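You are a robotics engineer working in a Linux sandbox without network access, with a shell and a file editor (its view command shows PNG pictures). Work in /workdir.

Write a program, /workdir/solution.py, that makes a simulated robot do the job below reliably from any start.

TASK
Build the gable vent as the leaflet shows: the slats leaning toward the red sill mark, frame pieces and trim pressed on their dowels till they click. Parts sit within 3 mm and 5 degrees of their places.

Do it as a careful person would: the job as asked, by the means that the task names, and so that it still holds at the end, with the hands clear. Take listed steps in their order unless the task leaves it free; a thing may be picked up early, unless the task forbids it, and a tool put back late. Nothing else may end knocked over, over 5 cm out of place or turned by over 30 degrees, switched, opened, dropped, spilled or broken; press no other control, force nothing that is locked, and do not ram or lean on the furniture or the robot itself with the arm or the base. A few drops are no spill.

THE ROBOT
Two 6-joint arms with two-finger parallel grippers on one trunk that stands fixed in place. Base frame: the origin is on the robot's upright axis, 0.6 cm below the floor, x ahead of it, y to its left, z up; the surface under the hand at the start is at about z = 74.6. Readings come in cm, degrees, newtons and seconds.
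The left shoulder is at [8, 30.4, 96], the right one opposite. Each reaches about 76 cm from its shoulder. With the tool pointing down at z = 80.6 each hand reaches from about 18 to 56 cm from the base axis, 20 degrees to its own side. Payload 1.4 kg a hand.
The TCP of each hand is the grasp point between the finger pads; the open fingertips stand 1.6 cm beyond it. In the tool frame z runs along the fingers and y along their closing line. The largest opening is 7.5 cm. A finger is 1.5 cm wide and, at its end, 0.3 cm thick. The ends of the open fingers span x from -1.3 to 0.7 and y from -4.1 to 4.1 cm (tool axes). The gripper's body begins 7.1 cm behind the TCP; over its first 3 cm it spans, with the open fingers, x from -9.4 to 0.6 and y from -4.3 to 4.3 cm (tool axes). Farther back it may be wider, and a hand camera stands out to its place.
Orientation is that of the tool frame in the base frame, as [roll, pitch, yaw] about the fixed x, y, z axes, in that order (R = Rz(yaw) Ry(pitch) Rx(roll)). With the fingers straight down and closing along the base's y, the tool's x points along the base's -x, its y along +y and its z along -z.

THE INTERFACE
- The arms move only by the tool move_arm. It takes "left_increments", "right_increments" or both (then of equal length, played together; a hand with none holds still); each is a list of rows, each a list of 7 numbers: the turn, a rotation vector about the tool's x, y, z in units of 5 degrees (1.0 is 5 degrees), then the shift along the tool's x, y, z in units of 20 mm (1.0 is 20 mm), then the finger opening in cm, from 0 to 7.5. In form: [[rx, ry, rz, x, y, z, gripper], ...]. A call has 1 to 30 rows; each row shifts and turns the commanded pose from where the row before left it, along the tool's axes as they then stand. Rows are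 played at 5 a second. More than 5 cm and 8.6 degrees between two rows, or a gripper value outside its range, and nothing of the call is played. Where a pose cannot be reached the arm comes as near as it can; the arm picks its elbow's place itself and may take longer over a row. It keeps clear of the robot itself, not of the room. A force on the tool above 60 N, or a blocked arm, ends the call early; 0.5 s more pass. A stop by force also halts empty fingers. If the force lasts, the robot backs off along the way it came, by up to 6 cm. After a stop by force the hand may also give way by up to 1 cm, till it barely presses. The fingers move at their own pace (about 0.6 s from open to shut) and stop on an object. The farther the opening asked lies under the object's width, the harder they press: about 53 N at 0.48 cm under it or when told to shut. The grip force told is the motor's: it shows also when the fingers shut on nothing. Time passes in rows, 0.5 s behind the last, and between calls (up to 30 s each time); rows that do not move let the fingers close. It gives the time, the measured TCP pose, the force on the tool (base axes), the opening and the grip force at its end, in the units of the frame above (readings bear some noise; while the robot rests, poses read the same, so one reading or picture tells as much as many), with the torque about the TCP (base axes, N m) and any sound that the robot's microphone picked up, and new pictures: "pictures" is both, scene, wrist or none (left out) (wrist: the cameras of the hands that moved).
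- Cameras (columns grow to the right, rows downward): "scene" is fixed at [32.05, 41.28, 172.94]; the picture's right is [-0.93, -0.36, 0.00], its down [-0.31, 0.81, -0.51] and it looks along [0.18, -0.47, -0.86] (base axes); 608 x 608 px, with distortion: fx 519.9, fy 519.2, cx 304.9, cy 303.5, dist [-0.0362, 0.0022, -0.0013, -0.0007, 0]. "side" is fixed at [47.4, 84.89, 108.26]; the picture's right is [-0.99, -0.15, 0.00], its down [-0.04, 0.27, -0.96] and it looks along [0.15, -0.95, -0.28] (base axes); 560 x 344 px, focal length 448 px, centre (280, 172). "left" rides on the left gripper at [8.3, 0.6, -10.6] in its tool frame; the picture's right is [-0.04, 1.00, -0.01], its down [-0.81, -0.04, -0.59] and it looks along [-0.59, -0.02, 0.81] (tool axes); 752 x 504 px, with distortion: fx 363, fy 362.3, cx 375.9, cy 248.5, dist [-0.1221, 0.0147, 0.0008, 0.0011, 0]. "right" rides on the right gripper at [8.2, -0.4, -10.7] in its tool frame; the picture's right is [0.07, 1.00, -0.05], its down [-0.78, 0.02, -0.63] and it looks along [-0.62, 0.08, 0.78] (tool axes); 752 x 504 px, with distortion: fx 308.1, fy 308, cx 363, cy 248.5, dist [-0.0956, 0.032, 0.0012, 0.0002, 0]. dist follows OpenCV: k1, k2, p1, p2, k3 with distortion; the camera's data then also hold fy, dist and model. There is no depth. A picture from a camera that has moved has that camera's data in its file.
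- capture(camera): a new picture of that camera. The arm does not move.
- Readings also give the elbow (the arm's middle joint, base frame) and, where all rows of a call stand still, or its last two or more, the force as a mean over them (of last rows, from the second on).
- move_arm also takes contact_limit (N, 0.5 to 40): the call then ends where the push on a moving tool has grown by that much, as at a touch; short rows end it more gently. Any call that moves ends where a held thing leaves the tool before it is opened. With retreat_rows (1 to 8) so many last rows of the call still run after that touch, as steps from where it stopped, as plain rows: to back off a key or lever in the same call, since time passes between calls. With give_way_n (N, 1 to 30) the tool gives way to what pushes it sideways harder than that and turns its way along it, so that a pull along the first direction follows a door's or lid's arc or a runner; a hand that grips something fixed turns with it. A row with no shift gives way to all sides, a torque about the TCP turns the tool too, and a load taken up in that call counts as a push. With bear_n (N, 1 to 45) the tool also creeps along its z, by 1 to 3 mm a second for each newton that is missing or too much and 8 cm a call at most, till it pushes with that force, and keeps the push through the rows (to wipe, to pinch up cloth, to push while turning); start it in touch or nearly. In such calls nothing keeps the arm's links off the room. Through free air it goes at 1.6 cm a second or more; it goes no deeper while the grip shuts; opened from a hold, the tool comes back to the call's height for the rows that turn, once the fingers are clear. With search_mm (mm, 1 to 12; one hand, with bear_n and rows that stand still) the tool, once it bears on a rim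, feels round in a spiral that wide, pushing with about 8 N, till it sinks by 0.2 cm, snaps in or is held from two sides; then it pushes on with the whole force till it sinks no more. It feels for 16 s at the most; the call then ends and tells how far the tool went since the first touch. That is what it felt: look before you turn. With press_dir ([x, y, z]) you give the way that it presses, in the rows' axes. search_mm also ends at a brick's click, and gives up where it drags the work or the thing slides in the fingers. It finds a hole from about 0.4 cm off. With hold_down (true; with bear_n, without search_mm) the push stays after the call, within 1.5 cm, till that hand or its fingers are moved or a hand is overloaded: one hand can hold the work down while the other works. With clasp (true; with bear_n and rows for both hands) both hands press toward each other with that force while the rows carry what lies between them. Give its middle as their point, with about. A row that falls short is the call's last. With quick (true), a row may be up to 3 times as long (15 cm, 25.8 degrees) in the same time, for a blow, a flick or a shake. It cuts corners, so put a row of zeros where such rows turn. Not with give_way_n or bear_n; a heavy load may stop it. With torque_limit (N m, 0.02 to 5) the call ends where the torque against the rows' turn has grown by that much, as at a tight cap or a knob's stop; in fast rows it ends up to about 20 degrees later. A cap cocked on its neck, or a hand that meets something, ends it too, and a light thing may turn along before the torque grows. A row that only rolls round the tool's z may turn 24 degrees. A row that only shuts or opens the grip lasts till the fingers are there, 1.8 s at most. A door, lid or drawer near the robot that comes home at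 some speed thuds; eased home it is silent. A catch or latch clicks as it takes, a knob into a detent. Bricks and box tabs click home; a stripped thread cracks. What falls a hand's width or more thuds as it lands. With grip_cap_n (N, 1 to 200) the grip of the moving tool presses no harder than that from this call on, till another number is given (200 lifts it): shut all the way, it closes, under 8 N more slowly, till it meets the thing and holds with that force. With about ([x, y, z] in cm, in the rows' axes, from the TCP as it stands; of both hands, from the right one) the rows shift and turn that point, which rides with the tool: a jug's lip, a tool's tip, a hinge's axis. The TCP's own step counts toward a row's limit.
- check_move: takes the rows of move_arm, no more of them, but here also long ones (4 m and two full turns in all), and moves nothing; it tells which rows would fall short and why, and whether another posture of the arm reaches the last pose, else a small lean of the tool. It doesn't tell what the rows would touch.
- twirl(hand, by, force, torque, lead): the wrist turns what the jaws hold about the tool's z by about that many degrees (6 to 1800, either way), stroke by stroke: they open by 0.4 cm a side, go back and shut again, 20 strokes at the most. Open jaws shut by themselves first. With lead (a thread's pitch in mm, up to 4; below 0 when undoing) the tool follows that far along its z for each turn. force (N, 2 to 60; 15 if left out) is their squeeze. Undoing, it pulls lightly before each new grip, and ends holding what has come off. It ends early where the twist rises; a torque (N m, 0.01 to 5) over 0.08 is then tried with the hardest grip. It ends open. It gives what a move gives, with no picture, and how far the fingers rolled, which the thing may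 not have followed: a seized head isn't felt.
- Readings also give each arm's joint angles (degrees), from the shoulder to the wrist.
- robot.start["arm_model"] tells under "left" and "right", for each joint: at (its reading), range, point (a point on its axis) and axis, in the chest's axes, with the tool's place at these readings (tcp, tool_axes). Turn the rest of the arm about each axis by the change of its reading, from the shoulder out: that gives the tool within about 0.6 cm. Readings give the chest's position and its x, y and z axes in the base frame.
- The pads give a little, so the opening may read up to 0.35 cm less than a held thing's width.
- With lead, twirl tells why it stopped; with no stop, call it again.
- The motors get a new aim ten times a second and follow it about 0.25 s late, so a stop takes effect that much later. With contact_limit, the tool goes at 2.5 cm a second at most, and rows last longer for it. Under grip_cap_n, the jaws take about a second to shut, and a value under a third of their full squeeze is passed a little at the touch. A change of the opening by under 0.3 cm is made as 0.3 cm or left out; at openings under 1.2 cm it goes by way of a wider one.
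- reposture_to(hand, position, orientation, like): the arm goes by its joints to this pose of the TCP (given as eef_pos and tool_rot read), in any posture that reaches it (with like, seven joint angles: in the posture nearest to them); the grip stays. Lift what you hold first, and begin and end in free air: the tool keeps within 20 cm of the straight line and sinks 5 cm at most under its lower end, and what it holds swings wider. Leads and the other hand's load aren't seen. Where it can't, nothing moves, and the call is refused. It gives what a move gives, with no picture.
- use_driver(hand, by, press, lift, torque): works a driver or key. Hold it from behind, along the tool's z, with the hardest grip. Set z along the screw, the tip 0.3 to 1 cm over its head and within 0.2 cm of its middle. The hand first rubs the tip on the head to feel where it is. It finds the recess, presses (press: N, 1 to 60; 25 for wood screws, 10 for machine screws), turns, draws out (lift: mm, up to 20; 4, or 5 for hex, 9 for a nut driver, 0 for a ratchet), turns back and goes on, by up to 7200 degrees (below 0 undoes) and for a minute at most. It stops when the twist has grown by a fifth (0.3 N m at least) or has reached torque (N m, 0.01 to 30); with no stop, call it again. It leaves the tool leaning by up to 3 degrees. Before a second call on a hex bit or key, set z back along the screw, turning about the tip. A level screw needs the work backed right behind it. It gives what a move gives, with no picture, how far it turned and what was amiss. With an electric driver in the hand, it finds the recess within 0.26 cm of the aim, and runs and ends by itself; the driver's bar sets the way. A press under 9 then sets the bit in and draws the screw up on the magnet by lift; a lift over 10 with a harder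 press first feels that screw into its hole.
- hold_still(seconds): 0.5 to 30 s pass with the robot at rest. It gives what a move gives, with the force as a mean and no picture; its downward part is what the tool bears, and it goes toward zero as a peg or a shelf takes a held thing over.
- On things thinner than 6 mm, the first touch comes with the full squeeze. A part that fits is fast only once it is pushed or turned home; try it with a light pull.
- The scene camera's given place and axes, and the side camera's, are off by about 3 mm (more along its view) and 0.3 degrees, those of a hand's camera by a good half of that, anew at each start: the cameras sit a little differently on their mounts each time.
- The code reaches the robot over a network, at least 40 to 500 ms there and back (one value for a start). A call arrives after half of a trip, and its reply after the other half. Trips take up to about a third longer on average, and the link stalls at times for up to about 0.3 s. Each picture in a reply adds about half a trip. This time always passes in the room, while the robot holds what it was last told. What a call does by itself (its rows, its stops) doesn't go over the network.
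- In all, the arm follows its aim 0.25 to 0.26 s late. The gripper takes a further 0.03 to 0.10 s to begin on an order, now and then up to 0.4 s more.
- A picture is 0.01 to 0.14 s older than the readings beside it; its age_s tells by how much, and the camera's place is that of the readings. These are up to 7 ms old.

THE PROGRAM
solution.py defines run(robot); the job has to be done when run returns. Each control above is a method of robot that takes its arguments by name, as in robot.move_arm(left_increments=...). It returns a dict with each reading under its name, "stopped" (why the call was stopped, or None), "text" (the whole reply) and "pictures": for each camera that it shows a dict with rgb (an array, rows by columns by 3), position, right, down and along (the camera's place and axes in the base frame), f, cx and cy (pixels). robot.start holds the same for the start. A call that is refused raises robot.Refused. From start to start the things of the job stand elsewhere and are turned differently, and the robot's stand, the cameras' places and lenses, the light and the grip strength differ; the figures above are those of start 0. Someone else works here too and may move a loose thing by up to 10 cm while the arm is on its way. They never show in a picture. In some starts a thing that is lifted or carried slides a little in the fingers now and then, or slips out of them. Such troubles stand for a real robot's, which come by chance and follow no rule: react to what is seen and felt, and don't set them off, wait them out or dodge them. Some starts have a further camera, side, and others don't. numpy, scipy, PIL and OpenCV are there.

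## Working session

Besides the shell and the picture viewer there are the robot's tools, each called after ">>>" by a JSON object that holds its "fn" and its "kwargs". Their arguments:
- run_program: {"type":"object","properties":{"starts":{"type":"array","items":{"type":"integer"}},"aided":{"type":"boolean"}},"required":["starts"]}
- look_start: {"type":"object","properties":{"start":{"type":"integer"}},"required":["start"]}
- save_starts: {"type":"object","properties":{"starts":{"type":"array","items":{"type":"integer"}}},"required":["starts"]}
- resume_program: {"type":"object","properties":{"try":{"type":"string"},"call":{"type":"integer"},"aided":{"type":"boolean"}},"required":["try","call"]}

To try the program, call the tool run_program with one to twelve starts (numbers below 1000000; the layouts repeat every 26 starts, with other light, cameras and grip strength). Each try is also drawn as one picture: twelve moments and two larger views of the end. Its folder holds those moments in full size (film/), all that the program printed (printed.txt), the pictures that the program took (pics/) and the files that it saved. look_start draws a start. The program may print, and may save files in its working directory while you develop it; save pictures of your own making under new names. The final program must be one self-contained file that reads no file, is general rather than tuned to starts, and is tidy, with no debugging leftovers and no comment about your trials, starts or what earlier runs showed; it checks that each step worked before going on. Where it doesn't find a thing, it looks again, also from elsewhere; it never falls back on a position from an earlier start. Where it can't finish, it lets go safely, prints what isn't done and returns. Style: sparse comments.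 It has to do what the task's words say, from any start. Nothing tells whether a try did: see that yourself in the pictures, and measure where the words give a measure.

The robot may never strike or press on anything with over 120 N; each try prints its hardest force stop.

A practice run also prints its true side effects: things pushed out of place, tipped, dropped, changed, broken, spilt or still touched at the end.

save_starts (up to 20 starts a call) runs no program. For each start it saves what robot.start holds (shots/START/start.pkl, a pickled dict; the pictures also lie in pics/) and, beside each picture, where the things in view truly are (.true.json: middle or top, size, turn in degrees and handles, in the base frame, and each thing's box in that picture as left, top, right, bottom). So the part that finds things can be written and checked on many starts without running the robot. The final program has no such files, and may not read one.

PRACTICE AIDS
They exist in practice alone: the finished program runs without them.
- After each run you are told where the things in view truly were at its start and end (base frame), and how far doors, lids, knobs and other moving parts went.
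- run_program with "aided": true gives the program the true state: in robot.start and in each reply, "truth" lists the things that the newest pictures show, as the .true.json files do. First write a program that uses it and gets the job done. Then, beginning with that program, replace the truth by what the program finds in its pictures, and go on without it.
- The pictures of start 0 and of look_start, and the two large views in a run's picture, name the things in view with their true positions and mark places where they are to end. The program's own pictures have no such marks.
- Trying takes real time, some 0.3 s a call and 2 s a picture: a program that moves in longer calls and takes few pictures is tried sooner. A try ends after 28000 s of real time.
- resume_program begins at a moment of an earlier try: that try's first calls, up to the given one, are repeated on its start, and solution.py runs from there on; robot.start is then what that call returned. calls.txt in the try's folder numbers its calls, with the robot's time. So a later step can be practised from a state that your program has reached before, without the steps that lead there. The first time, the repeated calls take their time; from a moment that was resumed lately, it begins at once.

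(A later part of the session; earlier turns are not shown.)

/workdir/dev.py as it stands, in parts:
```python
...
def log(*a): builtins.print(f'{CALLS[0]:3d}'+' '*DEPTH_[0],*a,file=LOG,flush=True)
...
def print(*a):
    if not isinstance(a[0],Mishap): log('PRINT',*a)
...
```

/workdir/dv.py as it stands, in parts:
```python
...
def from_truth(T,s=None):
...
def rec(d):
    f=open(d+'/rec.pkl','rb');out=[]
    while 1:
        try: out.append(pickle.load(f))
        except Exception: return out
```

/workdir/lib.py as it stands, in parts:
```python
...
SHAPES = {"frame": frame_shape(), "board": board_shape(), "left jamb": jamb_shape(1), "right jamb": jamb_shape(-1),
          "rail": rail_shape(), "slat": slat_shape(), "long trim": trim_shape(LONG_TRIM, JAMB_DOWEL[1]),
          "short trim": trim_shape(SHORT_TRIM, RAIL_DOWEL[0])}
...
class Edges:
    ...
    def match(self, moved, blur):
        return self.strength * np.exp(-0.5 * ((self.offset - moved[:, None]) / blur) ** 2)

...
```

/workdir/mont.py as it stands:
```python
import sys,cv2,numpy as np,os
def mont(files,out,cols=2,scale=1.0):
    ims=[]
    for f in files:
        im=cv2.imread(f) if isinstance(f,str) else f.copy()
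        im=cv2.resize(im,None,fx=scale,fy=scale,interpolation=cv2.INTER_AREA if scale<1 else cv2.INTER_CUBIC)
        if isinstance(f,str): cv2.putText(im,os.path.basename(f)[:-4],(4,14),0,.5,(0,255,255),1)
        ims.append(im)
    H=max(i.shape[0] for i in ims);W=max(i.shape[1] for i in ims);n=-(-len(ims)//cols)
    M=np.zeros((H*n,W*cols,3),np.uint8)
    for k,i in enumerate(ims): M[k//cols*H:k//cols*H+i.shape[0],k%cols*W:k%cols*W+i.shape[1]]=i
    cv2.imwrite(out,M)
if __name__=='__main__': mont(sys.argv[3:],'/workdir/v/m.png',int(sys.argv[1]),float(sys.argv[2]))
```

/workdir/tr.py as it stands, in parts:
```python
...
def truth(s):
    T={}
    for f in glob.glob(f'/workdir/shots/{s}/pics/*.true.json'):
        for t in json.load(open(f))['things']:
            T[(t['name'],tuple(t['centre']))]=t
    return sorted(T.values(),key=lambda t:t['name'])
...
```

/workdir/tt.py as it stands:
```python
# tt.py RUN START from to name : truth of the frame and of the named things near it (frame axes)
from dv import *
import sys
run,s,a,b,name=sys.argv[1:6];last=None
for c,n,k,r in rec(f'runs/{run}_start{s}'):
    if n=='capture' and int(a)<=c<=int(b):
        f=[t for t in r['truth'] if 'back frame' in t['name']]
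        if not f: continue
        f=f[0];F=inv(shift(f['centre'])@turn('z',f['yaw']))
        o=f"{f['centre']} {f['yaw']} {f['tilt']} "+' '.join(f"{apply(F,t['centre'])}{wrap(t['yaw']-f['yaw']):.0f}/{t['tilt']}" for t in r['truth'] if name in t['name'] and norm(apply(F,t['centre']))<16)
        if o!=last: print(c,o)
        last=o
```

>>> {"fn": "run_program", "kwargs": {"starts": [3,4,16,24,8,9,10,11,14,17], "aided": true}}

```text
start 3: the program ran to its end; ended at 1399 s after 735 calls; force stops 0; side effects: none; picture: runs/028_start3/film.png
truly, at the start (base frame, cm): screened back frame middle [52.3, -11.6, 75.1], turned -169.0 degrees; cedar slat middle [32.8, -38.2, 77.3], turned 96.0 degrees; cedar slat middle [36.3, -37.8, 77.3], turned 96.0 degrees; cedar slat middle [39.8, -37.4, 77.3], turned 96.0 degrees; cedar slat middle [43.3, -37.1, 77.3], turned 96.0 degrees; cedar slat middle [46.8, -36.7, 77.3], turned 96.0 degrees; left jamb middle [29.5, 11.0, 75.9], turned -96.0 degrees; right jamb middle [48.2, 13.9, 75.9], turned -110.0 degrees; frame rail middle [50.6, -37.2, 77.6], turned 103.0 degrees; frame rail middle [54.8, -37.6, 77.6], turned -75.0 degrees; long trim middle [50.8, 32.5, 75.6], turned 82.0 degrees; long trim middle [46.4, 25.3, 75.6], turned 81.0 degrees; short trim middle [36.3, -53.5, 75.6], turned 113.0 degrees; short trim middle [54.0, -50.3, 75.6], turned -173.0 degrees; slat board middle [45.9, -41.3, 76.3], turned -84.0 degrees; jamb board middle [45.7, 23.3, 76.3], turned -95.0 degrees
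truly, at the end (base frame, cm): screened back frame middle [42.7, -9.4, 75.1], turned -29.0 degrees; cedar slat middle [46.6, -2.4, 77.3], turned 151.0 degrees; cedar slat middle [44.7, -5.9, 77.3], turned 151.0 degrees; cedar slat middle [42.7, -9.3, 77.3], turned 151.0 degrees; cedar slat middle [40.8, -12.8, 77.3], turned 151.0 degrees; cedar slat middle [38.8, -16.3, 77.3], turned -29.0 degrees; left jamb middle [35.8, -5.5, 77.9], turned -29.0 degrees; right jamb middle [49.7, -13.2, 77.9], turned -29.0 degrees; frame rail middle [37.1, -19.4, 77.9], turned 151.0 degrees; frame rail middle [48.4, 0.7, 77.9], turned -29.0 degrees; long trim middle [49.9, -13.4, 80.5], turned -29.0 degrees; long trim middle [35.5, -5.3, 80.5], turned 151.0 degrees; short trim middle [48.4, 0.7, 80.5], turned -29.0 degrees; short trim middle [37.1, -19.4, 80.5], turned 151.0 degrees; slat board middle [45.8, -41.3, 76.3], turned -84.0 degrees

start 4: the program ran to its end; ended at 1631 s after 896 calls; force stops 0; side effects: none; picture: runs/028_start4/film.png
truly, at the start (base frame, cm): screened back frame middle [64.6, -2.6, 76.1], turned 172.0 degrees; cedar slat middle [34.1, -28.3, 78.4], turned 90.0 degrees; cedar slat middle [37.7, -28.3, 78.4], turned 90.0 degrees; cedar slat middle [41.4, -28.3, 78.4], turned 90.0 degrees; cedar slat middle [43.5, -30.5, 78.4], turned 91.0 degrees; cedar slat middle [48.6, -28.2, 78.4], turned 90.0 degrees; left jamb middle [52.4, 25.3, 78.7], turned 91.0 degrees; right jamb middle [52.8, 18.5, 78.7], turned 81.0 degrees; frame rail middle [33.2, -44.8, 76.8], turned 67.0 degrees; frame rail middle [65.3, -25.0, 76.5], turned 1.0 degrees; long trim middle [60.5, 42.5, 76.4], turned 60.0 degrees; long trim middle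 [54.8, 31.3, 76.6], turned 90.0 degrees; short trim middle [44.7, -44.4, 76.6], turned 177.0 degrees; short trim middle [65.9, -41.1, 76.3], turned -12.0 degrees; slat board middle [47.3, -32.8, 77.4], turned -90.0 degrees; jamb board middle [55.0, 27.8, 77.4], turned -95.0 degrees
truly, at the end (base frame, cm): screened back frame middle [36.9, -0.9, 76.1], turned -71.0 degrees; cedar slat middle [40.8, 0.5, 78.4], turned 109.0 degrees; cedar slat middle [37.0, -0.9, 78.4], turned 109.0 degrees; cedar slat middle [29.2, -3.6, 78.4], turned -71.0 degrees; cedar slat middle [33.1, -2.2, 78.4], turned 109.0 degrees; cedar slat middle [44.7, 2.0, 78.4], turned 109.0 degrees; left jamb middle [34.2, 6.9, 79.0], turned -70.0 degrees; right jamb middle [39.7, -8.6, 79.0], turned -70.0 degrees; frame rail middle [48.2, 3.1, 79.0], turned 109.0 degrees; frame rail middle [25.7, -4.8, 79.0], turned 110.0 degrees; long trim middle [39.8, -8.9, 81.7], turned 109.0 degrees; long trim middle [34.1, 7.2, 81.7], turned 110.0 degrees; short trim middle [25.7, -4.8, 81.7], turned -70.0 degrees; short trim middle [48.2, 3.1, 81.7], turned 109.0 degrees; slat board middle [47.2, -32.8, 77.4], turned -90.0 degrees

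start 16: the program ran to its end; ended at 1648 s after 777 calls; force stops 0; side effects: none; picture: runs/028_start16/film.png
truly, at the start (base frame, cm): screened back frame middle [51.4, -11.8, 74.4], turned -110.0 degrees; cedar slat middle [28.1, -33.5, 76.8], turned 78.0 degrees; cedar slat middle [31.7, -34.3, 76.8], turned 78.0 degrees; cedar slat middle [34.7, -37.6, 76.8], turned 80.0 degrees; cedar slat middle [39.0, -35.9, 76.8], turned 78.0 degrees; cedar slat middle [42.7, -36.7, 76.8], turned 78.0 degrees; left jamb middle [43.8, 17.1, 77.2], turned 89.0 degrees; right jamb middle [46.4, 11.2, 77.2], turned -91.0 degrees; frame rail middle [47.1, -39.6, 77.2], turned 66.0 degrees; frame rail middle [66.2, -38.2, 74.3], turned -87.0 degrees; long trim middle [46.3, 32.5, 75.0], turned 80.0 degrees; long trim middle [45.2, 24.2, 75.0], turned -99.0 degrees; short trim middle [31.0, -49.6, 75.0], turned 1.0 degrees; short trim middle [54.2, -54.5, 74.9], turned -38.0 degrees; jamb board middle [44.9, 22.0, 75.8], turned -100.0 degrees; slat board middle [40.3, -41.0, 75.8], turned -102.0 degrees
truly, at the end (base frame, cm): screened back frame middle [41.5, -10.8, 74.4], turned -103.0 degrees; cedar slat middle [49.8, -12.8, 76.9], turned 77.0 degrees; cedar slat middle [33.3, -8.9, 76.9], turned -103.0 degrees; cedar slat middle [37.4, -9.9, 76.9], turned -103.0 degrees; cedar slat middle [41.6, -10.7, 76.9], turned -103.0 degrees; cedar slat middle [45.7, -11.7, 76.9], turned -103.0 degrees; left jamb middle [43.5, -2.6, 77.5], turned -104.0 degrees; right jamb middle [39.6, -19.0, 77.5], turned -103.0 degrees; frame rail middle [53.5, -13.6, 77.5], turned -103.0 degrees; frame rail middle [29.6, -7.9, 77.5], turned -103.0 degrees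; long trim middle [39.5, -19.3, 80.2], turned 77.0 degrees; long trim middle [43.6, -2.3, 80.2], turned -103.0 degrees; short trim middle [53.5, -13.6, 80.2], turned -103.0 degrees; short trim middle [29.6, -7.9, 80.2], turned 76.0 degrees; slat board middle [40.3, -41.0, 75.8], turned -102.0 degrees; jamb board middle [44.9, 22.0, 75.8], turned -100.0 degrees

start 24: the program ran to its end; ended at 1457 s after 828 calls; force stops 0; side effects: none; picture: runs/028_start24/film.png
truly, at the start (base frame, cm): screened back frame middle [64.6, -13.5, 75.4], turned -112.0 degrees; cedar slat middle [35.4, -35.4, 77.7], turned 86.0 degrees; cedar slat middle [38.8, -37.2, 77.7], turned 85.0 degrees; cedar slat middle [42.5, -36.0, 77.7], turned 86.0 degrees; cedar slat middle [46.0, -36.3, 77.7], turned 86.0 degrees; cedar slat middle [49.6, -36.5, 77.7], turned 86.0 degrees; left jamb middle [55.2, 17.4, 78.0], turned 66.0 degrees; right jamb middle [54.3, 11.2, 78.0], turned 55.0 degrees; frame rail middle [54.7, -31.0, 76.1], turned -99.0 degrees; frame rail middle [59.5, -36.8, 78.0], turned 78.0 degrees; long trim middle [72.7, 22.8, 75.9], turned 56.0 degrees; long trim middle [59.1, 23.9, 75.9], turned -126.0 degrees; short trim middle [33.4, -52.7, 75.9], turned -104.0 degrees; short trim middle [58.4, -53.6, 75.9], turned -55.0 degrees; slat board middle [47.9, -40.9, 76.6], turned -94.0 degrees; jamb board middle [58.3, 20.2, 76.6], turned -119.0 degrees
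truly, at the end (base frame, cm): screened back frame middle [44.7, -7.6, 75.4], turned -23.0 degrees; cedar slat middle [47.9, -0.2, 77.7], turned -23.0 degrees; cedar slat middle [46.3, -3.9, 77.7], turned 157.0 degrees; cedar slat middle [44.7, -7.6, 77.7], turned -23.0 degrees; cedar slat middle [43.1, -11.3, 77.7], turned -23.0 degrees; cedar slat middle [41.6, -15.0, 77.7], turned -23.0 degrees; left jamb middle [37.3, -4.5, 78.3], turned -23.0 degrees; right jamb middle [52.1, -10.7, 78.3], turned -23.0 degrees; frame rail middle [40.2, -18.4, 78.3], turned 157.0 degrees; frame rail middle [49.2, 3.2, 78.3], turned -23.0 degrees; long trim middle [52.4, -10.8, 80.9], turned -23.0 degrees; long trim middle [37.0, -4.4, 80.9], turned 157.0 degrees; short trim middle [49.2, 3.2, 80.9], turned 157.0 degrees; short trim middle [40.2, -18.4, 80.9], turned -22.0 degrees; slat board middle [47.7, -40.9, 76.7], turned -94.0 degrees

start 8: the program ran to its end; ended at 1371 s after 480 calls; force stops 0; side effects: gv short0 on the floor; gv short1 on the floor; gv right was pushed out of place; gv left was pushed out of place; picture: runs/028_start8/film.png
truly, at the start (base frame, cm): screened back frame middle [58.8, -9.8, 75.8], turned -97.0 degrees; cedar slat middle [28.3, -33.1, 78.2], turned 90.0 degrees; cedar slat middle [32.1, -33.1, 78.2], turned 90.0 degrees; cedar slat middle [35.9, -33.2, 78.2], turned 90.0 degrees; cedar slat middle [39.6, -33.2, 78.2], turned 90.0 degrees; cedar slat middle [43.4, -33.2, 78.2], turned 90.0 degrees; left jamb middle [48.7, 15.3, 78.6], turned -82.0 degrees; right jamb middle [48.4, 23.0, 78.6], turned -85.0 degrees; frame rail middle [59.3, -33.4, 77.7], turned 90.0 degrees; frame rail middle [51.2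, -32.6, 76.6], turned 59.0 degrees; long trim middle [48.6, 36.0, 76.4], turned 93.0 degrees; long trim middle [48.3, 29.4, 76.4], turned -86.0 degrees; short trim middle [35.2, -51.2, 76.4], turned 29.0 degrees; short trim middle [46.3, -48.3, 76.4], turned -96.0 degrees; slat board middle [42.0, -38.0, 77.2], turned -90.0 degrees; jamb board middle [49.7, 25.3, 77.2], turned -87.0 degrees
truly, at the end (base frame, cm): screened back frame middle [89.9, 21.9, 75.8], turned -71.0 degrees; cedar slat middle [44.4, 1.9, 75.1], turned 1.0 degrees; cedar slat middle [44.5, -1.2, 75.8], turned 1.0 degrees; cedar slat middle [37.7, -5.4, 75.6], turned -3.0 degrees; cedar slat middle [33.7, -8.9, 75.7], turned -4.0 degrees; cedar slat middle [27.3, -11.8, 75.7], turned -4.0 degrees; left jamb middle [87.1, 29.9, 78.9], turned -71.0 degrees; right jamb middle [92.8, 13.8, 78.9], turned -71.0 degrees; frame rail middle [53.6, -14.4, 77.7], turned -92.0 degrees; frame rail middle [64.8, -16.5, 76.6], turned -126.0 degrees; long trim middle [63.5, 58.1, 76.4], turned 78.0 degrees; long trim middle [61.5, 51.8, 76.4], turned -101.0 degrees; short trim middle [-23.3, -33.3, 2.7], turned -168.0 degrees; short trim middle [-45.3, -31.9, 1.5], turned -115.0 degrees

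start 9: the program ran to its end; ended at 1432 s after 795 calls; force stops 0; side effects: none; picture: runs/028_start9/film.png
truly, at the start (base frame, cm): screened back frame middle [54.2, 0.6, 75.1], turned -87.0 degrees; cedar slat middle [33.3, -26.0, 77.5], turned 84.0 degrees; cedar slat middle [36.9, -26.3, 77.5], turned 84.0 degrees; cedar slat middle [40.6, -26.7, 77.5], turned -96.0 degrees; cedar slat middle [44.0, -29.6, 77.5], turned 84.0 degrees; cedar slat middle [47.9, -27.5, 77.5], turned 84.0 degrees; left jamb middle [42.6, 26.5, 77.8], turned 83.0 degrees; right jamb middle [37.2, 19.5, 77.8], turned -90.0 degrees; frame rail middle [51.8, -28.9, 77.8], turned 96.0 degrees; frame rail middle [58.9, -18.6, 75.6], turned -148.0 degrees; long trim middle [43.2, 41.7, 75.6], turned 68.0 degrees; long trim middle [42.6, 32.1, 75.6], turned 81.0 degrees; short trim middle [37.2, -42.8, 75.6], turned 97.0 degrees; short trim middle [51.1, -44.0, 75.6], turned 83.0 degrees; jamb board middle [44.5, 29.0, 76.4], turned -91.0 degrees; slat board middle [46.1, -32.0, 76.4], turned -96.0 degrees
truly, at the end (base frame, cm): screened back frame middle [37.9, -1.3, 75.1], turned -6.0 degrees; cedar slat middle [38.6, 7.0, 77.5], turned -6.0 degrees; cedar slat middle [38.2, 2.8, 77.5], turned -6.0 degrees; cedar slat middle [37.9, -1.3, 77.5], turned 174.0 degrees; cedar slat middle [37.6, -5.5, 77.5], turned 174.0 degrees; cedar slat middle [37.1, -9.6, 77.5], turned 174.0 degrees; left jamb middle [29.6, -0.5, 78.1], turned -5.0 degrees; right jamb middle [46.2, -2.1, 78.1], turned -6.0 degrees; frame rail middle [39.1, 10.7, 78.1], turned -6.0 degrees; frame rail middle [36.8, -13.4, 78.1], turned -5.0 degrees; long trim middle [46.5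, -2.2, 80.8], turned 174.0 degrees; long trim middle [29.3, -0.5, 80.8], turned -5.0 degrees; short trim middle [39.1, 10.7, 80.8], turned -5.0 degrees; short trim middle [36.8, -13.4, 80.8], turned -5.0 degrees; slat board middle [46.1, -33.5, 76.4], turned -95.0 degrees; jamb board middle [44.0, 30.0, 76.4], turned -89.0 degrees

start 10: the program ran to its end; ended at 1606 s after 805 calls; force stops 0; side effects: none; picture: runs/028_start10/film.png
truly, at the start (base frame, cm): screened back frame middle [57.0, 8.3, 74.3], turned -81.0 degrees; cedar slat middle [34.8, -24.4, 76.7], turned 102.0 degrees; cedar slat middle [38.5, -23.6, 76.7], turned 102.0 degrees; cedar slat middle [42.1, -22.8, 76.7], turned 102.0 degrees; cedar slat middle [45.7, -22.0, 76.7], turned 102.0 degrees; cedar slat middle [49.4, -21.2, 76.7], turned 102.0 degrees; left jamb middle [45.1, 31.2, 77.0], turned 99.0 degrees; right jamb middle [44.3, 22.5, 77.0], turned 105.0 degrees; frame rail middle [53.0, -19.7, 77.0], turned 92.0 degrees; frame rail middle [64.7, -13.1, 74.8], turned 132.0 degrees; long trim middle [48.2, 47.2, 74.8], turned -69.0 degrees; long trim middle [44.2, 37.2, 74.8], turned 101.0 degrees; short trim middle [44.0, -39.9, 74.8], turned -128.0 degrees; short trim middle [59.2, -37.3, 74.8], turned 85.0 degrees; slat board middle [49.0, -26.1, 75.6], turned -78.0 degrees; jamb board middle [45.0, 35.0, 75.6], turned -81.0 degrees
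truly, at the end (base frame, cm): screened back frame middle [40.6, 3.4, 74.3], turned -66.0 degrees; cedar slat middle [48.3, 7.0, 76.7], turned -66.0 degrees; cedar slat middle [44.5, 5.2, 76.7], turned 114.0 degrees; cedar slat middle [40.6, 3.5, 76.7], turned -66.0 degrees; cedar slat middle [36.8, 1.7, 76.7], turned -66.0 degrees; cedar slat middle [33.0, 0.0, 76.7], turned 114.0 degrees; left jamb middle [37.2, 11.1, 77.3], turned -66.0 degrees; right jamb middle [44.1, -4.3, 77.3], turned -66.0 degrees; frame rail middle [51.8, 8.4, 77.3], turned 114.0 degrees; frame rail middle [29.5, -1.6, 77.3], turned -66.0 degrees; long trim middle [44.2, -4.5, 80.1], turned -66.0 degrees; long trim middle [37.1, 11.4, 80.1], turned 114.0 degrees; short trim middle [51.8, 8.4, 80.1], turned -66.0 degrees; short trim middle [29.5, -1.6, 80.1], turned 114.0 degrees; jamb board middle [45.0, 35.0, 75.6], turned -81.0 degrees

start 11: the program ran to its end; ended at 1399 s after 803 calls; force stops 0; side effects: none; picture: runs/028_start11/film.png
truly, at the start (base frame, cm): screened back frame middle [62.5, -3.8, 75.5], turned -68.0 degrees; cedar slat middle [35.6, -30.3, 77.7], turned 81.0 degrees; cedar slat middle [39.0, -30.9, 77.7], turned 81.0 degrees; cedar slat middle [42.5, -31.5, 77.7], turned 81.0 degrees; cedar slat middle [46.0, -32.1, 77.7], turned 80.0 degrees; cedar slat middle [48.4, -33.5, 77.7], turned 73.0 degrees; left jamb middle [49.2, 26.1, 78.1], turned -82.0 degrees; right jamb middle [50.6, 18.8, 78.1], turned 92.0 degrees; frame rail middle [52.1, -34.0, 78.1], turned 80.0 degrees; frame rail middle [63.8, -21.6, 75.3], turned 14.0 degrees; long trim middle [52.0, 43.0, 76.0], turned 110.0 degrees; long trim middle [47.4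, 32.7, 76.0], turned 98.0 degrees; short trim middle [36.1, -45.8, 76.0], turned -104.0 degrees; short trim middle [58.0, -50.4, 76.0], turned 142.0 degrees; slat board middle [47.5, -36.8, 76.7], turned -99.0 degrees; jamb board middle [48.0, 29.7, 76.7], turned -77.0 degrees
truly, at the end (base frame, cm): screened back frame middle [38.8, -3.1, 75.5], turned -18.0 degrees; cedar slat middle [41.3, 4.5, 77.8], turned -18.0 degrees; cedar slat middle [40.1, 0.7, 77.8], turned -18.0 degrees; cedar slat middle [38.7, -3.0, 77.8], turned -18.0 degrees; cedar slat middle [37.5, -6.9, 77.8], turned -18.0 degrees; cedar slat middle [36.4, -10.7, 77.7], turned 162.0 degrees; left jamb middle [31.2, -0.6, 78.4], turned -18.0 degrees; right jamb middle [46.4, -5.5, 78.4], turned -18.0 degrees; frame rail middle [42.4, 8.0, 78.4], turned -18.0 degrees; frame rail middle [35.2, -14.2, 78.4], turned 162.0 degrees; long trim middle [46.7, -5.6, 80.9], turned -18.0 degrees; long trim middle [30.9, -0.6, 80.9], turned -18.0 degrees; short trim middle [42.4, 8.0, 80.9], turned 162.0 degrees; short trim middle [35.2, -14.2, 80.9], turned 162.0 degrees; slat board middle [47.5, -36.8, 76.7], turned -99.0 degrees; jamb board middle [48.0, 29.7, 76.7], turned -77.0 degrees

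start 14: the program ran to its end; ended at 1235 s after 768 calls; force stops 0; side effects: none; picture: runs/028_start14/film.png
truly, at the start (base frame, cm): screened back frame middle [60.4, -1.7, 75.9], turned -77.0 degrees; cedar slat middle [37.1, -25.0, 78.2], turned 79.0 degrees; cedar slat middle [40.6, -25.7, 78.2], turned 79.0 degrees; cedar slat middle [44.0, -26.4, 78.2], turned 79.0 degrees; cedar slat middle [47.5, -27.1, 78.2], turned 79.0 degrees; cedar slat middle [50.7, -29.0, 78.2], turned 79.0 degrees; left jamb middle [45.6, 24.5, 78.5], turned -76.0 degrees; right jamb middle [47.5, 18.4, 78.5], turned 102.0 degrees; frame rail middle [55.9, -31.2, 78.5], turned 81.0 degrees; frame rail middle [63.3, -22.8, 76.6], turned -18.0 degrees; long trim middle [44.6, 37.1, 76.4], turned 98.0 degrees; long trim middle [46.1, 31.1, 76.4], turned 100.0 degrees; short trim middle [39.5, -40.1, 76.4], turned 134.0 degrees; short trim middle [60.7, -43.7, 76.4], turned 140.0 degrees; slat board middle [48.8, -31.9, 77.2], turned -101.0 degrees; jamb board middle [46.5, 27.1, 77.2], turned -82.0 degrees
truly, at the end (base frame, cm): screened back frame middle [40.7, -2.8, 75.9], turned -105.0 degrees; cedar slat middle [48.5, -4.8, 78.2], turned 75.0 degrees; cedar slat middle [44.7, -3.8, 78.2], turned 75.0 degrees; cedar slat middle [40.7, -2.9, 78.2], turned 75.0 degrees; cedar slat middle [36.9, -1.8, 78.2], turned 75.0 degrees; cedar slat middle [33.0, -0.8, 78.2], turned -105.0 degrees; left jamb middle [42.8, 5.0, 78.8], turned -105.0 degrees; right jamb middle [38.7, -10.6, 78.8], turned -105.0 degrees; frame rail middle [52.0, -5.8, 78.8], turned 75.0 degrees; frame rail middle [29.4, 0.2, 78.8], turned -105.0 degrees; long trim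 middle [38.6, -10.9, 81.4], turned 75.0 degrees; long trim middle [42.9, 5.2, 81.4], turned 75.0 degrees; short trim middle [52.0, -5.8, 81.4], turned -105.0 degrees; short trim middle [29.4, 0.2, 81.4], turned -105.0 degrees; slat board middle [48.8, -31.9, 77.2], turned -101.0 degrees; jamb board middle [46.5, 27.1, 77.2], turned -82.0 degrees

start 17: the program ran to its end; ended at 1427 s after 832 calls; force stops 0; side effects: none; picture: runs/028_start17/film.png
truly, at the start (base frame, cm): screened back frame middle [61.1, -3.0, 74.1], turned -97.0 degrees; cedar slat middle [39.6, -28.0, 76.4], turned 84.0 degrees; cedar slat middle [43.3, -25.8, 76.4], turned 85.0 degrees; cedar slat middle [46.9, -26.1, 76.4], turned 85.0 degrees; cedar slat middle [50.4, -26.5, 76.4], turned 85.0 degrees; cedar slat middle [53.9, -26.8, 76.4], turned 85.0 degrees; left jamb middle [49.2, 23.9, 76.7], turned 96.0 degrees; right jamb middle [47.8, 16.5, 76.7], turned 101.0 degrees; frame rail middle [57.2, -28.3, 76.7], turned 80.0 degrees; frame rail middle [63.3, -21.6, 74.8], turned -89.0 degrees; long trim middle [49.9, 34.9, 74.6], turned 99.0 degrees; long trim middle [48.6, 28.6, 74.6], turned 96.0 degrees; short trim middle [44.8, -44.5, 74.4], turned 130.0 degrees; short trim middle [62.6, -44.2, 74.6], turned -84.0 degrees; slat board middle [52.2, -31.1, 75.3], turned -95.0 degrees; jamb board middle [49.4, 25.3, 75.3], turned -84.0 degrees
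truly, at the end (base frame, cm): screened back frame middle [42.6, -4.2, 74.1], turned -97.0 degrees; cedar slat middle [50.6, -5.0, 76.4], turned 83.0 degrees; cedar slat middle [46.6, -4.6, 76.4], turned 83.0 degrees; cedar slat middle [42.6, -4.2, 76.4], turned -97.0 degrees; cedar slat middle [38.6, -3.8, 76.4], turned -97.0 degrees; cedar slat middle [34.6, -3.2, 76.4], turned -97.0 degrees; left jamb middle [43.5, 3.8, 77.0], turned -97.0 degrees; right jamb middle [41.7, -12.2, 77.0], turned -96.0 degrees; frame rail middle [54.2, -5.5, 77.0], turned 83.0 degrees; frame rail middle [31.0, -2.9, 77.0], turned 83.0 degrees; long trim middle [41.6, -12.5, 79.6], turned 84.0 degrees; long trim middle [43.5, 4.1, 79.6], turned 83.0 degrees; short trim middle [54.2, -5.5, 79.6], turned -97.0 degrees; short trim middle [31.0, -2.9, 79.6], turned -96.0 degrees
```

```bash
cd /workdir && ./lb
```

```text
== 028_start10 40:su<l5(41,4,-66)<l5..p! 104:rija<l3..p! 158:hera<r27
  169 no way to hand the rail over |(41,4,-66)<l19...p! 243:sira<l19
  247 the rail isn't where it should be |(41,4,-66)<l18<r6...p! 343:sl5<r2.. 383:sl4<r2.. 428:sl3<r3.. 474:sl2<r3.. 516:sl1<r6.. 555:letr<l4..p! 600:ritr<l8...p! 661:hetr<r17<l10....p! 756:sitr<r7..p! BUILT END805
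== 028_start11 40:su<r5(39,-3,-16)<l14
  66 no way to hand the left jamb over |(39,-3,-16)
  80 no way to hand the left jamb over |vf(39,-3,-16)<l5..p! 148:rija<l9..p! 206:hera<r3.....p! 290:sira<r19<l9...p! 367:sl5<r2.. 405:sl4<r2.. 449:sl3<r3..p 511:sl2<r3.. 549:sl1<r6
  561 no way to hand the slat over |(39,-3,-18).. 600:letr<l4..p! 649:ritr<l13..p! 704:hetr<r4..p! 754:sitr<r6..p! BUILT END803
== 028_start14 40:su<r5(41,-3,-105)<l3..p! 112:rija<l15<r9..p! 188:hera<r6....!. 258:sira<r14<l7...p! 334:sl5<r2.. 373:sl4<r3.. 412:sl3<r3.. 454:sl2<r3.. 495:sl1<r6.. 536:letr<l5..p! 591:ritr<l6..p! 647:hetr<r7...p! 713:sitr<r7..p! BUILT END768
== 028_start16 40:su<r4(41,-11,-103)<l17<r10..p! 123:rija<r7
  136 the right jamb slipped out of the fingers |f(41,-11,-103)<r6.!. 196:hera<r3...p! 263:sira<r18
  273 missed the rail |f(41,-11,-104)<r21<l6...p! 378:sl5<r2.. 416:sl4<r2.. 459:sl3<r2.. 505:sl2<r3.. 551:sl1<r6.. 590:letr<l5..p! 650:ritr<l11.!. 691:hetr<r4.!. 728:sitr<r6..p! BUILT END777
== 028_start17 62:su<r6(43,-4,-96)<l19<r11...p! 157:rija<l18<r10..p! 226:hera<r6...p! 291:sira<r23<l7...p! 366:sl5<r3.. 402:sl4<r2.. 443:sl3<r3.. 487:sl2<r3.. 529:sl1<r6.. 571:letr<l5.!. 608:ritr<l9
  613 the long trim isn't where it should be |f(43,-4,-96)<l9..p! 679:hetr<r9.....!. 764:sitr<r10
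  777 no way to hand the short trim over |(43,-4,-96)..p! BUILT END832
== 028_start24 40:su<r8
  52 missed the frame |<r14
  81 missed the frame |<r15<r4(45,-8,-22)<l4..p! 180:rija<r13.!. 226:hera<r7...p! 289:sira<r19<l12....p! 381:sl5<r2.. 417:sl4<r2.. 458:sl3<r3.. 500:sl2<r3.. 542:sl1<r6.. 582:letr<l6...p! 643:ritr<l25<r11..p! 711:hetr<r5..p! 773:sitr<r8..p! BUILT END828
== 028_start3 40:su<r5(43,-9,-29)<l12<r7..p! 123:rija<l17<r9.!. 177:hera<r4...p! 240:sira<r3...p! 299:sl5<r2.. 337:sl4<r2.. 380:sl3<r3.. 419:sl2<r3.. 457:sl1<r6.. 494:letr<l4..p! 543:ritr<l25<r13..p! 611:hetr<r5..p! 663:sitr<r6
  668 the short trim isn't where it should be |f(43,-9,-29)<r4..p! BUILT END735
== 028_start4 40:su<r17(37,-1,-70)<l5..p! 138:rija<r15<l21...p! 228:hera<r13<l7...p! 313:sira<r15<l10..!. 389:sl5<r2.. 430:sl4<r2.t. 473:sl3<r2.. 513:sl2<r4.. 558:sl1<r28
  572 no way to hand the slat over |fff(37,-1,-71)
  587 no way to hand the slat over |vf(37,-1,-71)<r11
  623 no way to hand the slat over |(37,-1,-71).. 666:letr<l6..p! 715:ritr<l11..p! 772:hetr<r15..T.p! 841:sitr<r5..p! BUILT END896
== 028_start8 40:su<r5(41,-9,-97)<l3..p! 104:rija<l10..p! 164:hera<r6[thud, thud]t
  182 the frame has moved |ttt
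  193 the vent isn't where it was |vtttt
  227 the vent isn't where it was |tttt
  255 the vent isn't where it was |tttt
  283 the vent isn't where it was |tttt
  311 the vent isn't where it was |tttt
  340 the vent isn't where it was |tttt
  368 the vent isn't where it was |ttttMttttMttttMttttM
  480 PRINT Stopping: the vent isn't where it was |
  480 PRINT Not done: head rail, sill rail, slat 5, slat 4, slat 3, slat 2, slat 1, left trim, right trim, head trim, sill trim | END480
== 028_start9 40:su<r6ffffff(39,-1,-6)<l2..p! 141:rija<l3..p! 197:hera<r6...p! 259:sira<r17<l9...p! 353:sl5<r2.. 395:sl4<r2.. 436:sl3<r3.. 478:sl2<r3.. 519:sl1<r6..pp 595:letr<l4..p! 643:ritr<l5..p! 698:hetr<r7..p! 747:sitr<r4..p! BUILT END795
```

```bash
cd /workdir; awk '$1>=160 && $1<=184' runs/028_start8/log.txt | cut -c1-190; python3 - <<'E'
from dv import *
for c,n,k,r in rec('runs/028_start8'):
    if 164<=c<=181 and n=='move_arm':
        s='left' if 'left_increments' in k else 'right'
        print(c,s[0],len(k[s+'_increments']),r['time_s'],np.array(r[s+'_eef_pos']),r[s+'_contact_force'],r[s+'_width'],k[s+'_increments'][-1][-1],r.get('heard'))
    if 164<=c<=181 and n=='capture': print(c,k,[(t['name'][:8],t['centre'],t['yaw'],t['tilt']) for t in r['truth'] if 'rail' in t['name'] or 'board' in t['name'] or 'back' in t['name']])
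E
```

```text
164  see l RI0/0 
164  see r bo45/124 bo77/121 sl80/102 le82/236 fr70/133 RI74/160 [ 0.02  0.02 -0.16 -0.03  0.    0.03]
164 truth ([39.2, -17.2, 78.9], -98.0, 0) ([40.4, -8.8, 75.8], -98.0, 0)
164 CHECKPOINT head rail
164 fill >head rail
164  fetch >head rail
164   close_on rail@[ 59 -33  77] G(r c6.4 [-0.4  0.6 17.7  2.4  1.3  1.1  7.2])
168    see r ra82/135 sl73/125 bo73/108 fr69/41 RA84/115 
168    see s fr52/89 ri40/60 RA65/22 [-0.01 -0.1  -0.15 -0.    0.01  0.09]
169    settle 0.06/0.13 in 0
170    settle 0.15/0.15 in 0
172  get_ready R >head rail
175   see r ra32/142 sl3/94 sh42/40 fr33/41 RA81/75 
175   see s bo28/90 sh41/42 sh12/41 sl40/35 sl33/35 ra36/34 fr43/90 ri41/50 RA35/12 [-2.26  1.69  0.32 -0.31 -0.05 -0.08]
175   seating 2.1 rel 0.0
175  mount R >head rail
176   !! heard : thud, thud
181   see l bo2/135 lo8/95 lo7/52 ra1/37 le7/153 fr10/78 ri6/72 RA64/87 
181   see r fr8/195 ri5/174 RA23/87 [ 2.08 -0.38  1.09  0.03  0.06 -0.31]
181   TRACE False [0. 0. 0. 0. 0. 0.]
181   back_out R 
182   MISHAP the frame has moved
182 survey 
164 {'camera': 'right'} [('screened', [40.4, -8.8, 75.8], -98.0, 0), ('frame ra', [59.3, -33.4, 77.7], 90.0, 0), ('frame ra', [51.2, -32.6, 76.6], 59.0, 90), ('slat boa', [42.0, -38.0, 77.2], -90.0, 0)]
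165 r 14 338.6 [ 58.35 -31.82  84.73] [-9.3, -0.2, -0.8] 5.29 5.270120818839292 None
167 {'camera': 'right'} [('screened', [40.4, -8.8, 75.8], -98.0, 0), ('frame ra', [59.3, -33.4, 77.7], 90.0, 0), ('frame ra', [51.2, -32.6, 76.6], 59.0, 90), ('slat boa', [42.0, -38.0, 77.2], -90.0, 0)]
168 {'camera': 'scene'} [('screened', [40.4, -8.8, 75.8], -98.0, 0), ('frame ra', [59.3, -33.4, 77.7], 90.0, 0), ('frame ra', [51.2, -32.6, 76.6], 59.0, 90), ('slat boa', [42.0, -38.0, 77.2], -90.0, 0)]
169 r 5 343.7 [ 58.63 -32.8   81.7 ] [-10.6, -0.6, 1.2] 5.29 5.270120818839292 None
170 r 6 345.7 [ 59.08 -33.72  78.88] [-8.7, -2.2, 1.4] 5.29 5.270120818839292 None
171 r 2 351.7 [ 58.49 -33.81  78.64] [3.7, 1.2, 2.7] 2.7 0.0 None
172 r 8 354.1 [ 58.45 -33.46  81.86] [-6.1, -0.5, -12.3] 2.53 0.0 None
174 {'camera': 'right'} [('screened', [40.4, -8.8, 75.8], -98.0, 0), ('frame ra', [59.0, -33.2, 80.6], 90.0, 5), ('frame ra', [51.4, -32.4, 78.9], 59.0, 86), ('slat boa', [42.2, -37.8, 78.7], -90.0, 5)]
175 {'camera': 'scene'} [('screened', [40.4, -8.8, 75.8], -98.0, 0), ('frame ra', [59.0, -33.2, 80.6], 90.0, 5), ('frame ra', [51.4, -32.4, 78.9], 59.0, 86), ('slat boa', [42.2, -37.8, 78.7], -90.0, 5)]
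176 r 30 364.9 [ 42.4  -17.24  91.08] [3.7, 0.0, -12.7] 2.9 0.0 thud, thud
177 r 13 368.3 [ 48.66 -11.5   84.69] [-10.2, -2.0, -8.5] 2.73 0.0 None
178 l 22 373.7 [38.07 -2.2  88.46] [-4.6, 6.4, -0.6] 7.48 7.5 None
180 {'camera': 'left'} [('screened', [89.9, 21.9, 75.8], -71.0, 0), ('frame ra', [47.8, -11.3, 83.3], -89.0, 10), ('frame ra', [56.2, -12.2, 80.8], -120.0, 81), ('slat boa', [64.3, -6.8, 79.9], 91.0, 10)]
181 {'camera': 'right'} [('screened', [89.9, 21.9, 75.8], -71.0, 0), ('frame ra', [47.8, -11.3, 83.3], -89.0, 10), ('frame ra', [56.2, -12.2, 80.8], -120.0, 81), ('slat boa', [64.3, -6.8, 79.9], 91.0, 10)]
```

```bash
cd /workdir && ./ov 028 8 2 0.8 168r 175r; cat > gw.py <<'E'
# widths at closing and after the next move, against the part's nearest dimension
from dv import *
import sys,re,tr
R=[]
for d in sorted(glob.glob(sys.argv[1])):
    C={c:(n,k,r) for c,n,k,r in rec(d)};sz=from_truth(tr.truth(int(d.split('start')[-1])%26))[1]
    for l in open(d+'/log.txt'):
        m=re.match(r'\s*(\d+)\s+close_on (.*)@.* G\((.) c\S+ \[(.*)\]\)',l)
        if not m: continue
        s={'l':'left','r':'right'}[m[3]];x=np.array(m[4].split(),float);key=s+'_increments'
        for c in range(int(m[1])+1,int(m[1])+22):
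            if c in C and key in C[c][1] and C[c][1][key][-1][-1]==0:
                r=C[c][2];w=r[s+'_width'];dims=np.array([4.04,3.39]) if m[2]=='frame' else 2*SHAPES[m[2]].half[[0,2]];dim=min(dims*sz,key=lambda v:abs(v-w))
                n=next((C[j] for j in range(c+1,c+2) if j in C and key in C[j][1]),None)
                R.append((w-dim,n[2][s+'_width']-dim if n else np.nan,n[2][s+'_eef_pos'][2]-r[s+'_eef_pos'][2] if n else np.nan,x[5],x[6],d[5:],c,m[2]));break
A=np.array([r[:3] for r in R if r[7]!='frame']);print(len(A),np.nanpercentile(A,(1,5,50,95,99),axis=0).T)
for r in R:
    if abs(r[0])>.22 or abs(r[1])>.22 or r[2]<5.5 and r[7]!='frame': print(np.round(r[:5],2),*r[5:])
E
python3 gw.py 'runs/02[678]_*'; grep -h "seating" runs/028_start{10,11,17,4}/log.txt | awk '$3>14' | tr '\n' ';' | tr -s ' '
```

```text
401 [[-0.08 -0.08 -0.06 -0.    1.05]
 [-0.09 -0.08 -0.06  0.01  1.07]
 [ 5.38  6.15  6.73  7.09  7.56]]
[-0.01 -3.39  0.41  0.    0.  ] 026_start0 73 frame
[-0.1  -1.86  5.36  0.    0.  ] 026_start0 220 rail
[  0.12  -0.06   3.12   0.5  -16.5 ] 026_start4 518 slat
[1.05 1.05 6.45 0.   0.  ] 027_start12 442 rail
[  0.9   -0.06   6.56   0.8  -21.8 ] 027_start15 271 rail
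[-1.57 -1.57  0.21  0.    0.  ] 027_start3 654 frame
[ 1.07  1.07  6.32  0.   -0.  ] 028_start14 269 rail
[-0.01 -2.35  6.58 -0.    2.8 ] 028_start16 135 right jamb
[ 1.63  2.52 -0.21 20.1   2.  ] 028_start16 271 rail
[ 1.47  1.47  6.28 15.7  -0.  ] 028_start16 304 rail
[-3.4   1.26  0.14  0.    0.  ] 028_start24 50 frame
[-3.4   1.24  0.02  0.    0.  ] 028_start24 79 frame
[ 1.07  1.07  6.3   5.4  -0.  ] 028_start24 302 rail
[0.73 0.56 3.22 1.1  7.2 ] 028_start8 171 rail
169 seating 62.0 rel 0.0;183 seating 62.2 rel 0.0;278 seating 311.6 rel 0.0;673 seating 164.1 rel 0.0; 66 seating 48.9 rel 0.0; 80 seating 48.9 rel 0.0;305 seating 516.2 rel 0.0;561 seating 47.7 rel 1.2; 93 seating 77.0 rel 0.0;170 seating 91.4 rel 0.0;304 seating 204.9 rel 0.0;777 seating 90.2 rel 0.0;151 seating 44.7 rel 0.0;240 seating 439.6 rel 0.0;330 seating 321.7 rel 0.0;572 seating 130.2 rel 3.0;587 seating 128.0 rel 3.0;623 seating 53.7 rel 3.0;806 seating 50.0 rel 0.0;
```

View /workdir/v/m.png

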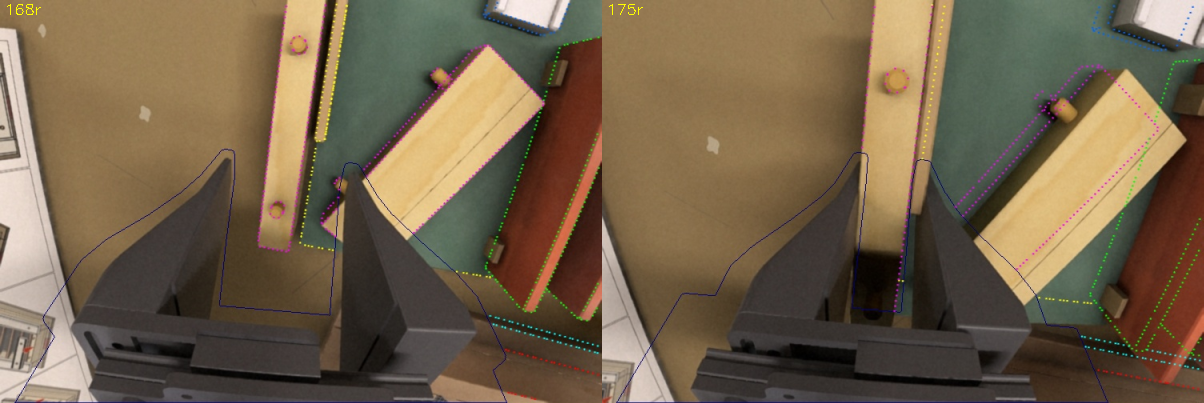

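```bash
cd /workdir && awk '$1>=40 && $1<=112' runs/028_start24/log.txt | grep -E "close_on|settle|MISHAP|frame_grasp"| cut -c1-150; python3 tt.py 028 24 40 112 zzz; grep -h "close_on frame" runs/02[78]*/log.txt | cut -d'G' -f2 | tr '\n' ' '; echo; for s in 10:158:183 11:55:80 11:549:562 17:764:778 4:558:573 4:608:624; do IFS=: read a b c <<< $s; echo "-- $a"; awk -v b=$b -v c=$c '$1>=b && $1<=c' runs/028_start$a/log.txt | grep -E "close_on|seating|see [lrs].*\[" | cut -c1-170|head -5; done
```

```text
 40  frame_grasp  -> G(r c8.5 [ 1.  -1.  19.   0.4  0.3  0.   0. ])  4.1s
 40  close_on frame@[ 65 -14  75] G(r c8.5 [ 1.  -1.  19.   0.4  0.3  0.   0. ])
 46   settle 0.06/0.13 in 1
 49   settle 0.51/0.15 in 2
 52   MISHAP missed the frame
 69  frame_grasp  -> G(r c14.3 [ 0.6 -3.5 14.   0.5  0.3  0.   0. ])  4.4s
 69  close_on frame@[ 65 -14  75] G(r c14.3 [ 0.6 -3.5 14.   0.5  0.3  0.   0. ])
 75   settle 0.12/0.13 in 1
 78   settle 0.59/0.15 in 2
 81   MISHAP missed the frame
 99  frame_grasp  -> G(r c15.8 [ 0.5 -0.5 11.4  0.5  0.9  0.   0. ])  4.0s
 99  close_on frame@[ 65 -14  75] G(r c15.8 [ 0.5 -0.5 11.4  0.5  0.9  0.   0. ])
105   settle 0.05/0.13 in 1
108   settle 0.22/0.15 in 2
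43 [64.6, -13.5, 75.4] -112.0 0 
55 [64.6, -13.7, 75.4] -112.0 0 
84 [64.7, -13.7, 75.4] -113.0 0 
(r c4.8 [ 1.  -0.1 -0.   0.6  0.6  0.   0. ]) (r c23.5 [ 0.9 -0.9 14.2  0.5  0.3  0.   0. ]) (r c5.4 [-0.4 -0.2 -9.1  0.5  0.9  0.   0. ]) (r c4.6 [0.5 0.2 0.1 0.6 0.4 0.  0. ]) (l c5.0 [-0.6  0.2 -0.   0.6  1.1  0.   0. ]) (r c7.5 [ 0.3 -0.5 17.3  0.4  0.3  0.   0. ]) (r c5.1 [ 0.2 -0.1 -0.2  0.5  1.2  0.   0. ]) (r c1.8 [ 0.4 -1.4  4.4  2.8  1.3  0.   0. ]) (l c19.8 [ 0.9 -0.9 38.2  0.4  0.6  0.   0. ]) (l c5.4 [-0.1  0.6 -5.5  0.5  0.3  0.   0. ]) (l c5.1 [-0.6  0.3 -0.2  0.6  0.9  0.   0. ]) (r c5.3 [-0.1  0.   0.   0.5  1.2  0.   0. ]) (r c5.8 [ 0.7 -0.4  0.7  0.5  0.5  0.   0. ]) (r c4.8 [ 0.9 -0.  -0.   0.6  0.8  0.   0. ]) (r c6.7 [ 0.1 -0.6 11.   0.5  1.   0.   0. ]) (r c8.5 [ 1.  -1.  19.   0.4  0.3  0.   0. ]) (r c14.3 [ 0.6 -3.5 14.   0.5  0.3  0.   0. ]) (r c15.8 [ 0.5 -0.5 11.4  0.5  0.9  0.   0. ]) (r c4.9 [-0.9 -0.   0.1  0.5  0.8  0.   0. ]) (r c5.1 [ 0.4  0.1 -0.2  0.5  0.8  0.   0. ]) (r c17.9 [ 0.4 -0.9 25.2  0.4  0.7  0.   0. ]) (r c5.0 [ 0.3 -0.3  0.   0.6  1.3  0.   0. ]) (r c6.6 [ 0.4 -0.7 11.9  0.5  0.9  0.   0. ]) 
-- 10
158  see r lo84/117 bo48/111 le82/229 fr77/122 RI84/70 [-0.02 -0.02  0.02 -0.03  0.01  0.02]
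158   close_on rail@[ 53 -19  77] G(r c27.9 [ 0.6  3.9 -9.8  0.8  0.3 -0.  -0. ])
162    see s bo67/120 fr65/101 RA77/21 [-0.12 -0.03  0.08 -0.02  0.05  0.02]
169   see s bo66/120 fr65/101 RA69/16 [-0.46 -0.31  0.14 -0.02 -0.2  -0.06]
169   seating 62.0 rel 0.0
-- 11
 58    see s bo67/132 fr73/40 LE72/76 [ 0.06  0.03 -0.08 -0.03 -0.   -0.  ]
 66   see s bo67/131 fr71/40 LE82/70 [ 0.   -0.3   0.08  0.01  0.08 -0.  ]
 66   seating 48.9 rel 0.0
 80   see s bo67/128 fr70/35 LE69/64 [-0.01  0.21 -0.06 -0.01 -0.02  0.04]
 80   seating 48.9 rel 0.0
-- 11
549  see r ra77/143 fr44/133 bo38/70 SL87/68 [ 0.15  0.72  0.16 -0.06 -0.   -0.06]
549   close_on slat@[ 48 -33  77] G(r c6.2 [ 0.6 -0.5 -8.6  1.2  1.3  0.   0. ])
554    see s bo68/116 fr63/45 SL50/9 [-0.12  0.06 -0.25  0.05 -0.02  0.02]
561   see s bo68/119 fr61/47 SL0/0 [-6.68  0.05  0.4   0.09 -0.31  0.64]
561   seating 47.7 rel 1.2
-- 17
764  see r lo85/153 fr34/22 SH79/76 [-0.05  0.01 -0.13  0.03 -0.02  0.05]
764   close_on short trim@[ 63 -44  75] G(r c10.2 [  0.6  -1.4 -21.2   1.1   0.6   9.3  -2.5])
769    see s fr78/39 SH80/45 [ 0.3  -0.04 -0.04  0.02 -0.06  0.02]
777   see s fr77/41 SH68/33 [ 2.19 -1.69 -0.94 -0.01 -0.42  0.08]
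777   seating 90.2 rel 0.0
-- 4
558  see r ra77/123 fr68/80 SL82/65 [ 0.1  -1.73  0.03  0.05 -0.    0.01]
558   close_on slat@[ 42 -29  78] G(r c28.4 [-0.8  0.4 28.3  3.4  1.3  0.   0. ])
563    see s bo38/120 lo26/77 lo27/60 fr62/33 SL0/0 [-0.   -0.03  0.   -0.03 -0.01  0.03]
572   see s bo38/120 lo31/77 lo28/60 fr61/33 SL0/0 [ 0.45 -0.14 -0.33 -0.04 -0.37  0.53]
572   seating 130.2 rel 3.0
-- 4
610   close_on slat@[ 50 -53  77] G(r c11.6 [-1.   0.3 43.4  0.8  0.7  0.   0. ])
614    see s bo58/125 fr59/33 SL47/28 [-0.5  -0.   -0.33 -0.01  0.02 -0.  ]
623   see s bo58/125 fr60/34 SL66/19 [ 0.89 -0.09 -0.61 -0.06  0.19  0.11]
623   seating 53.7 rel 3.0
```

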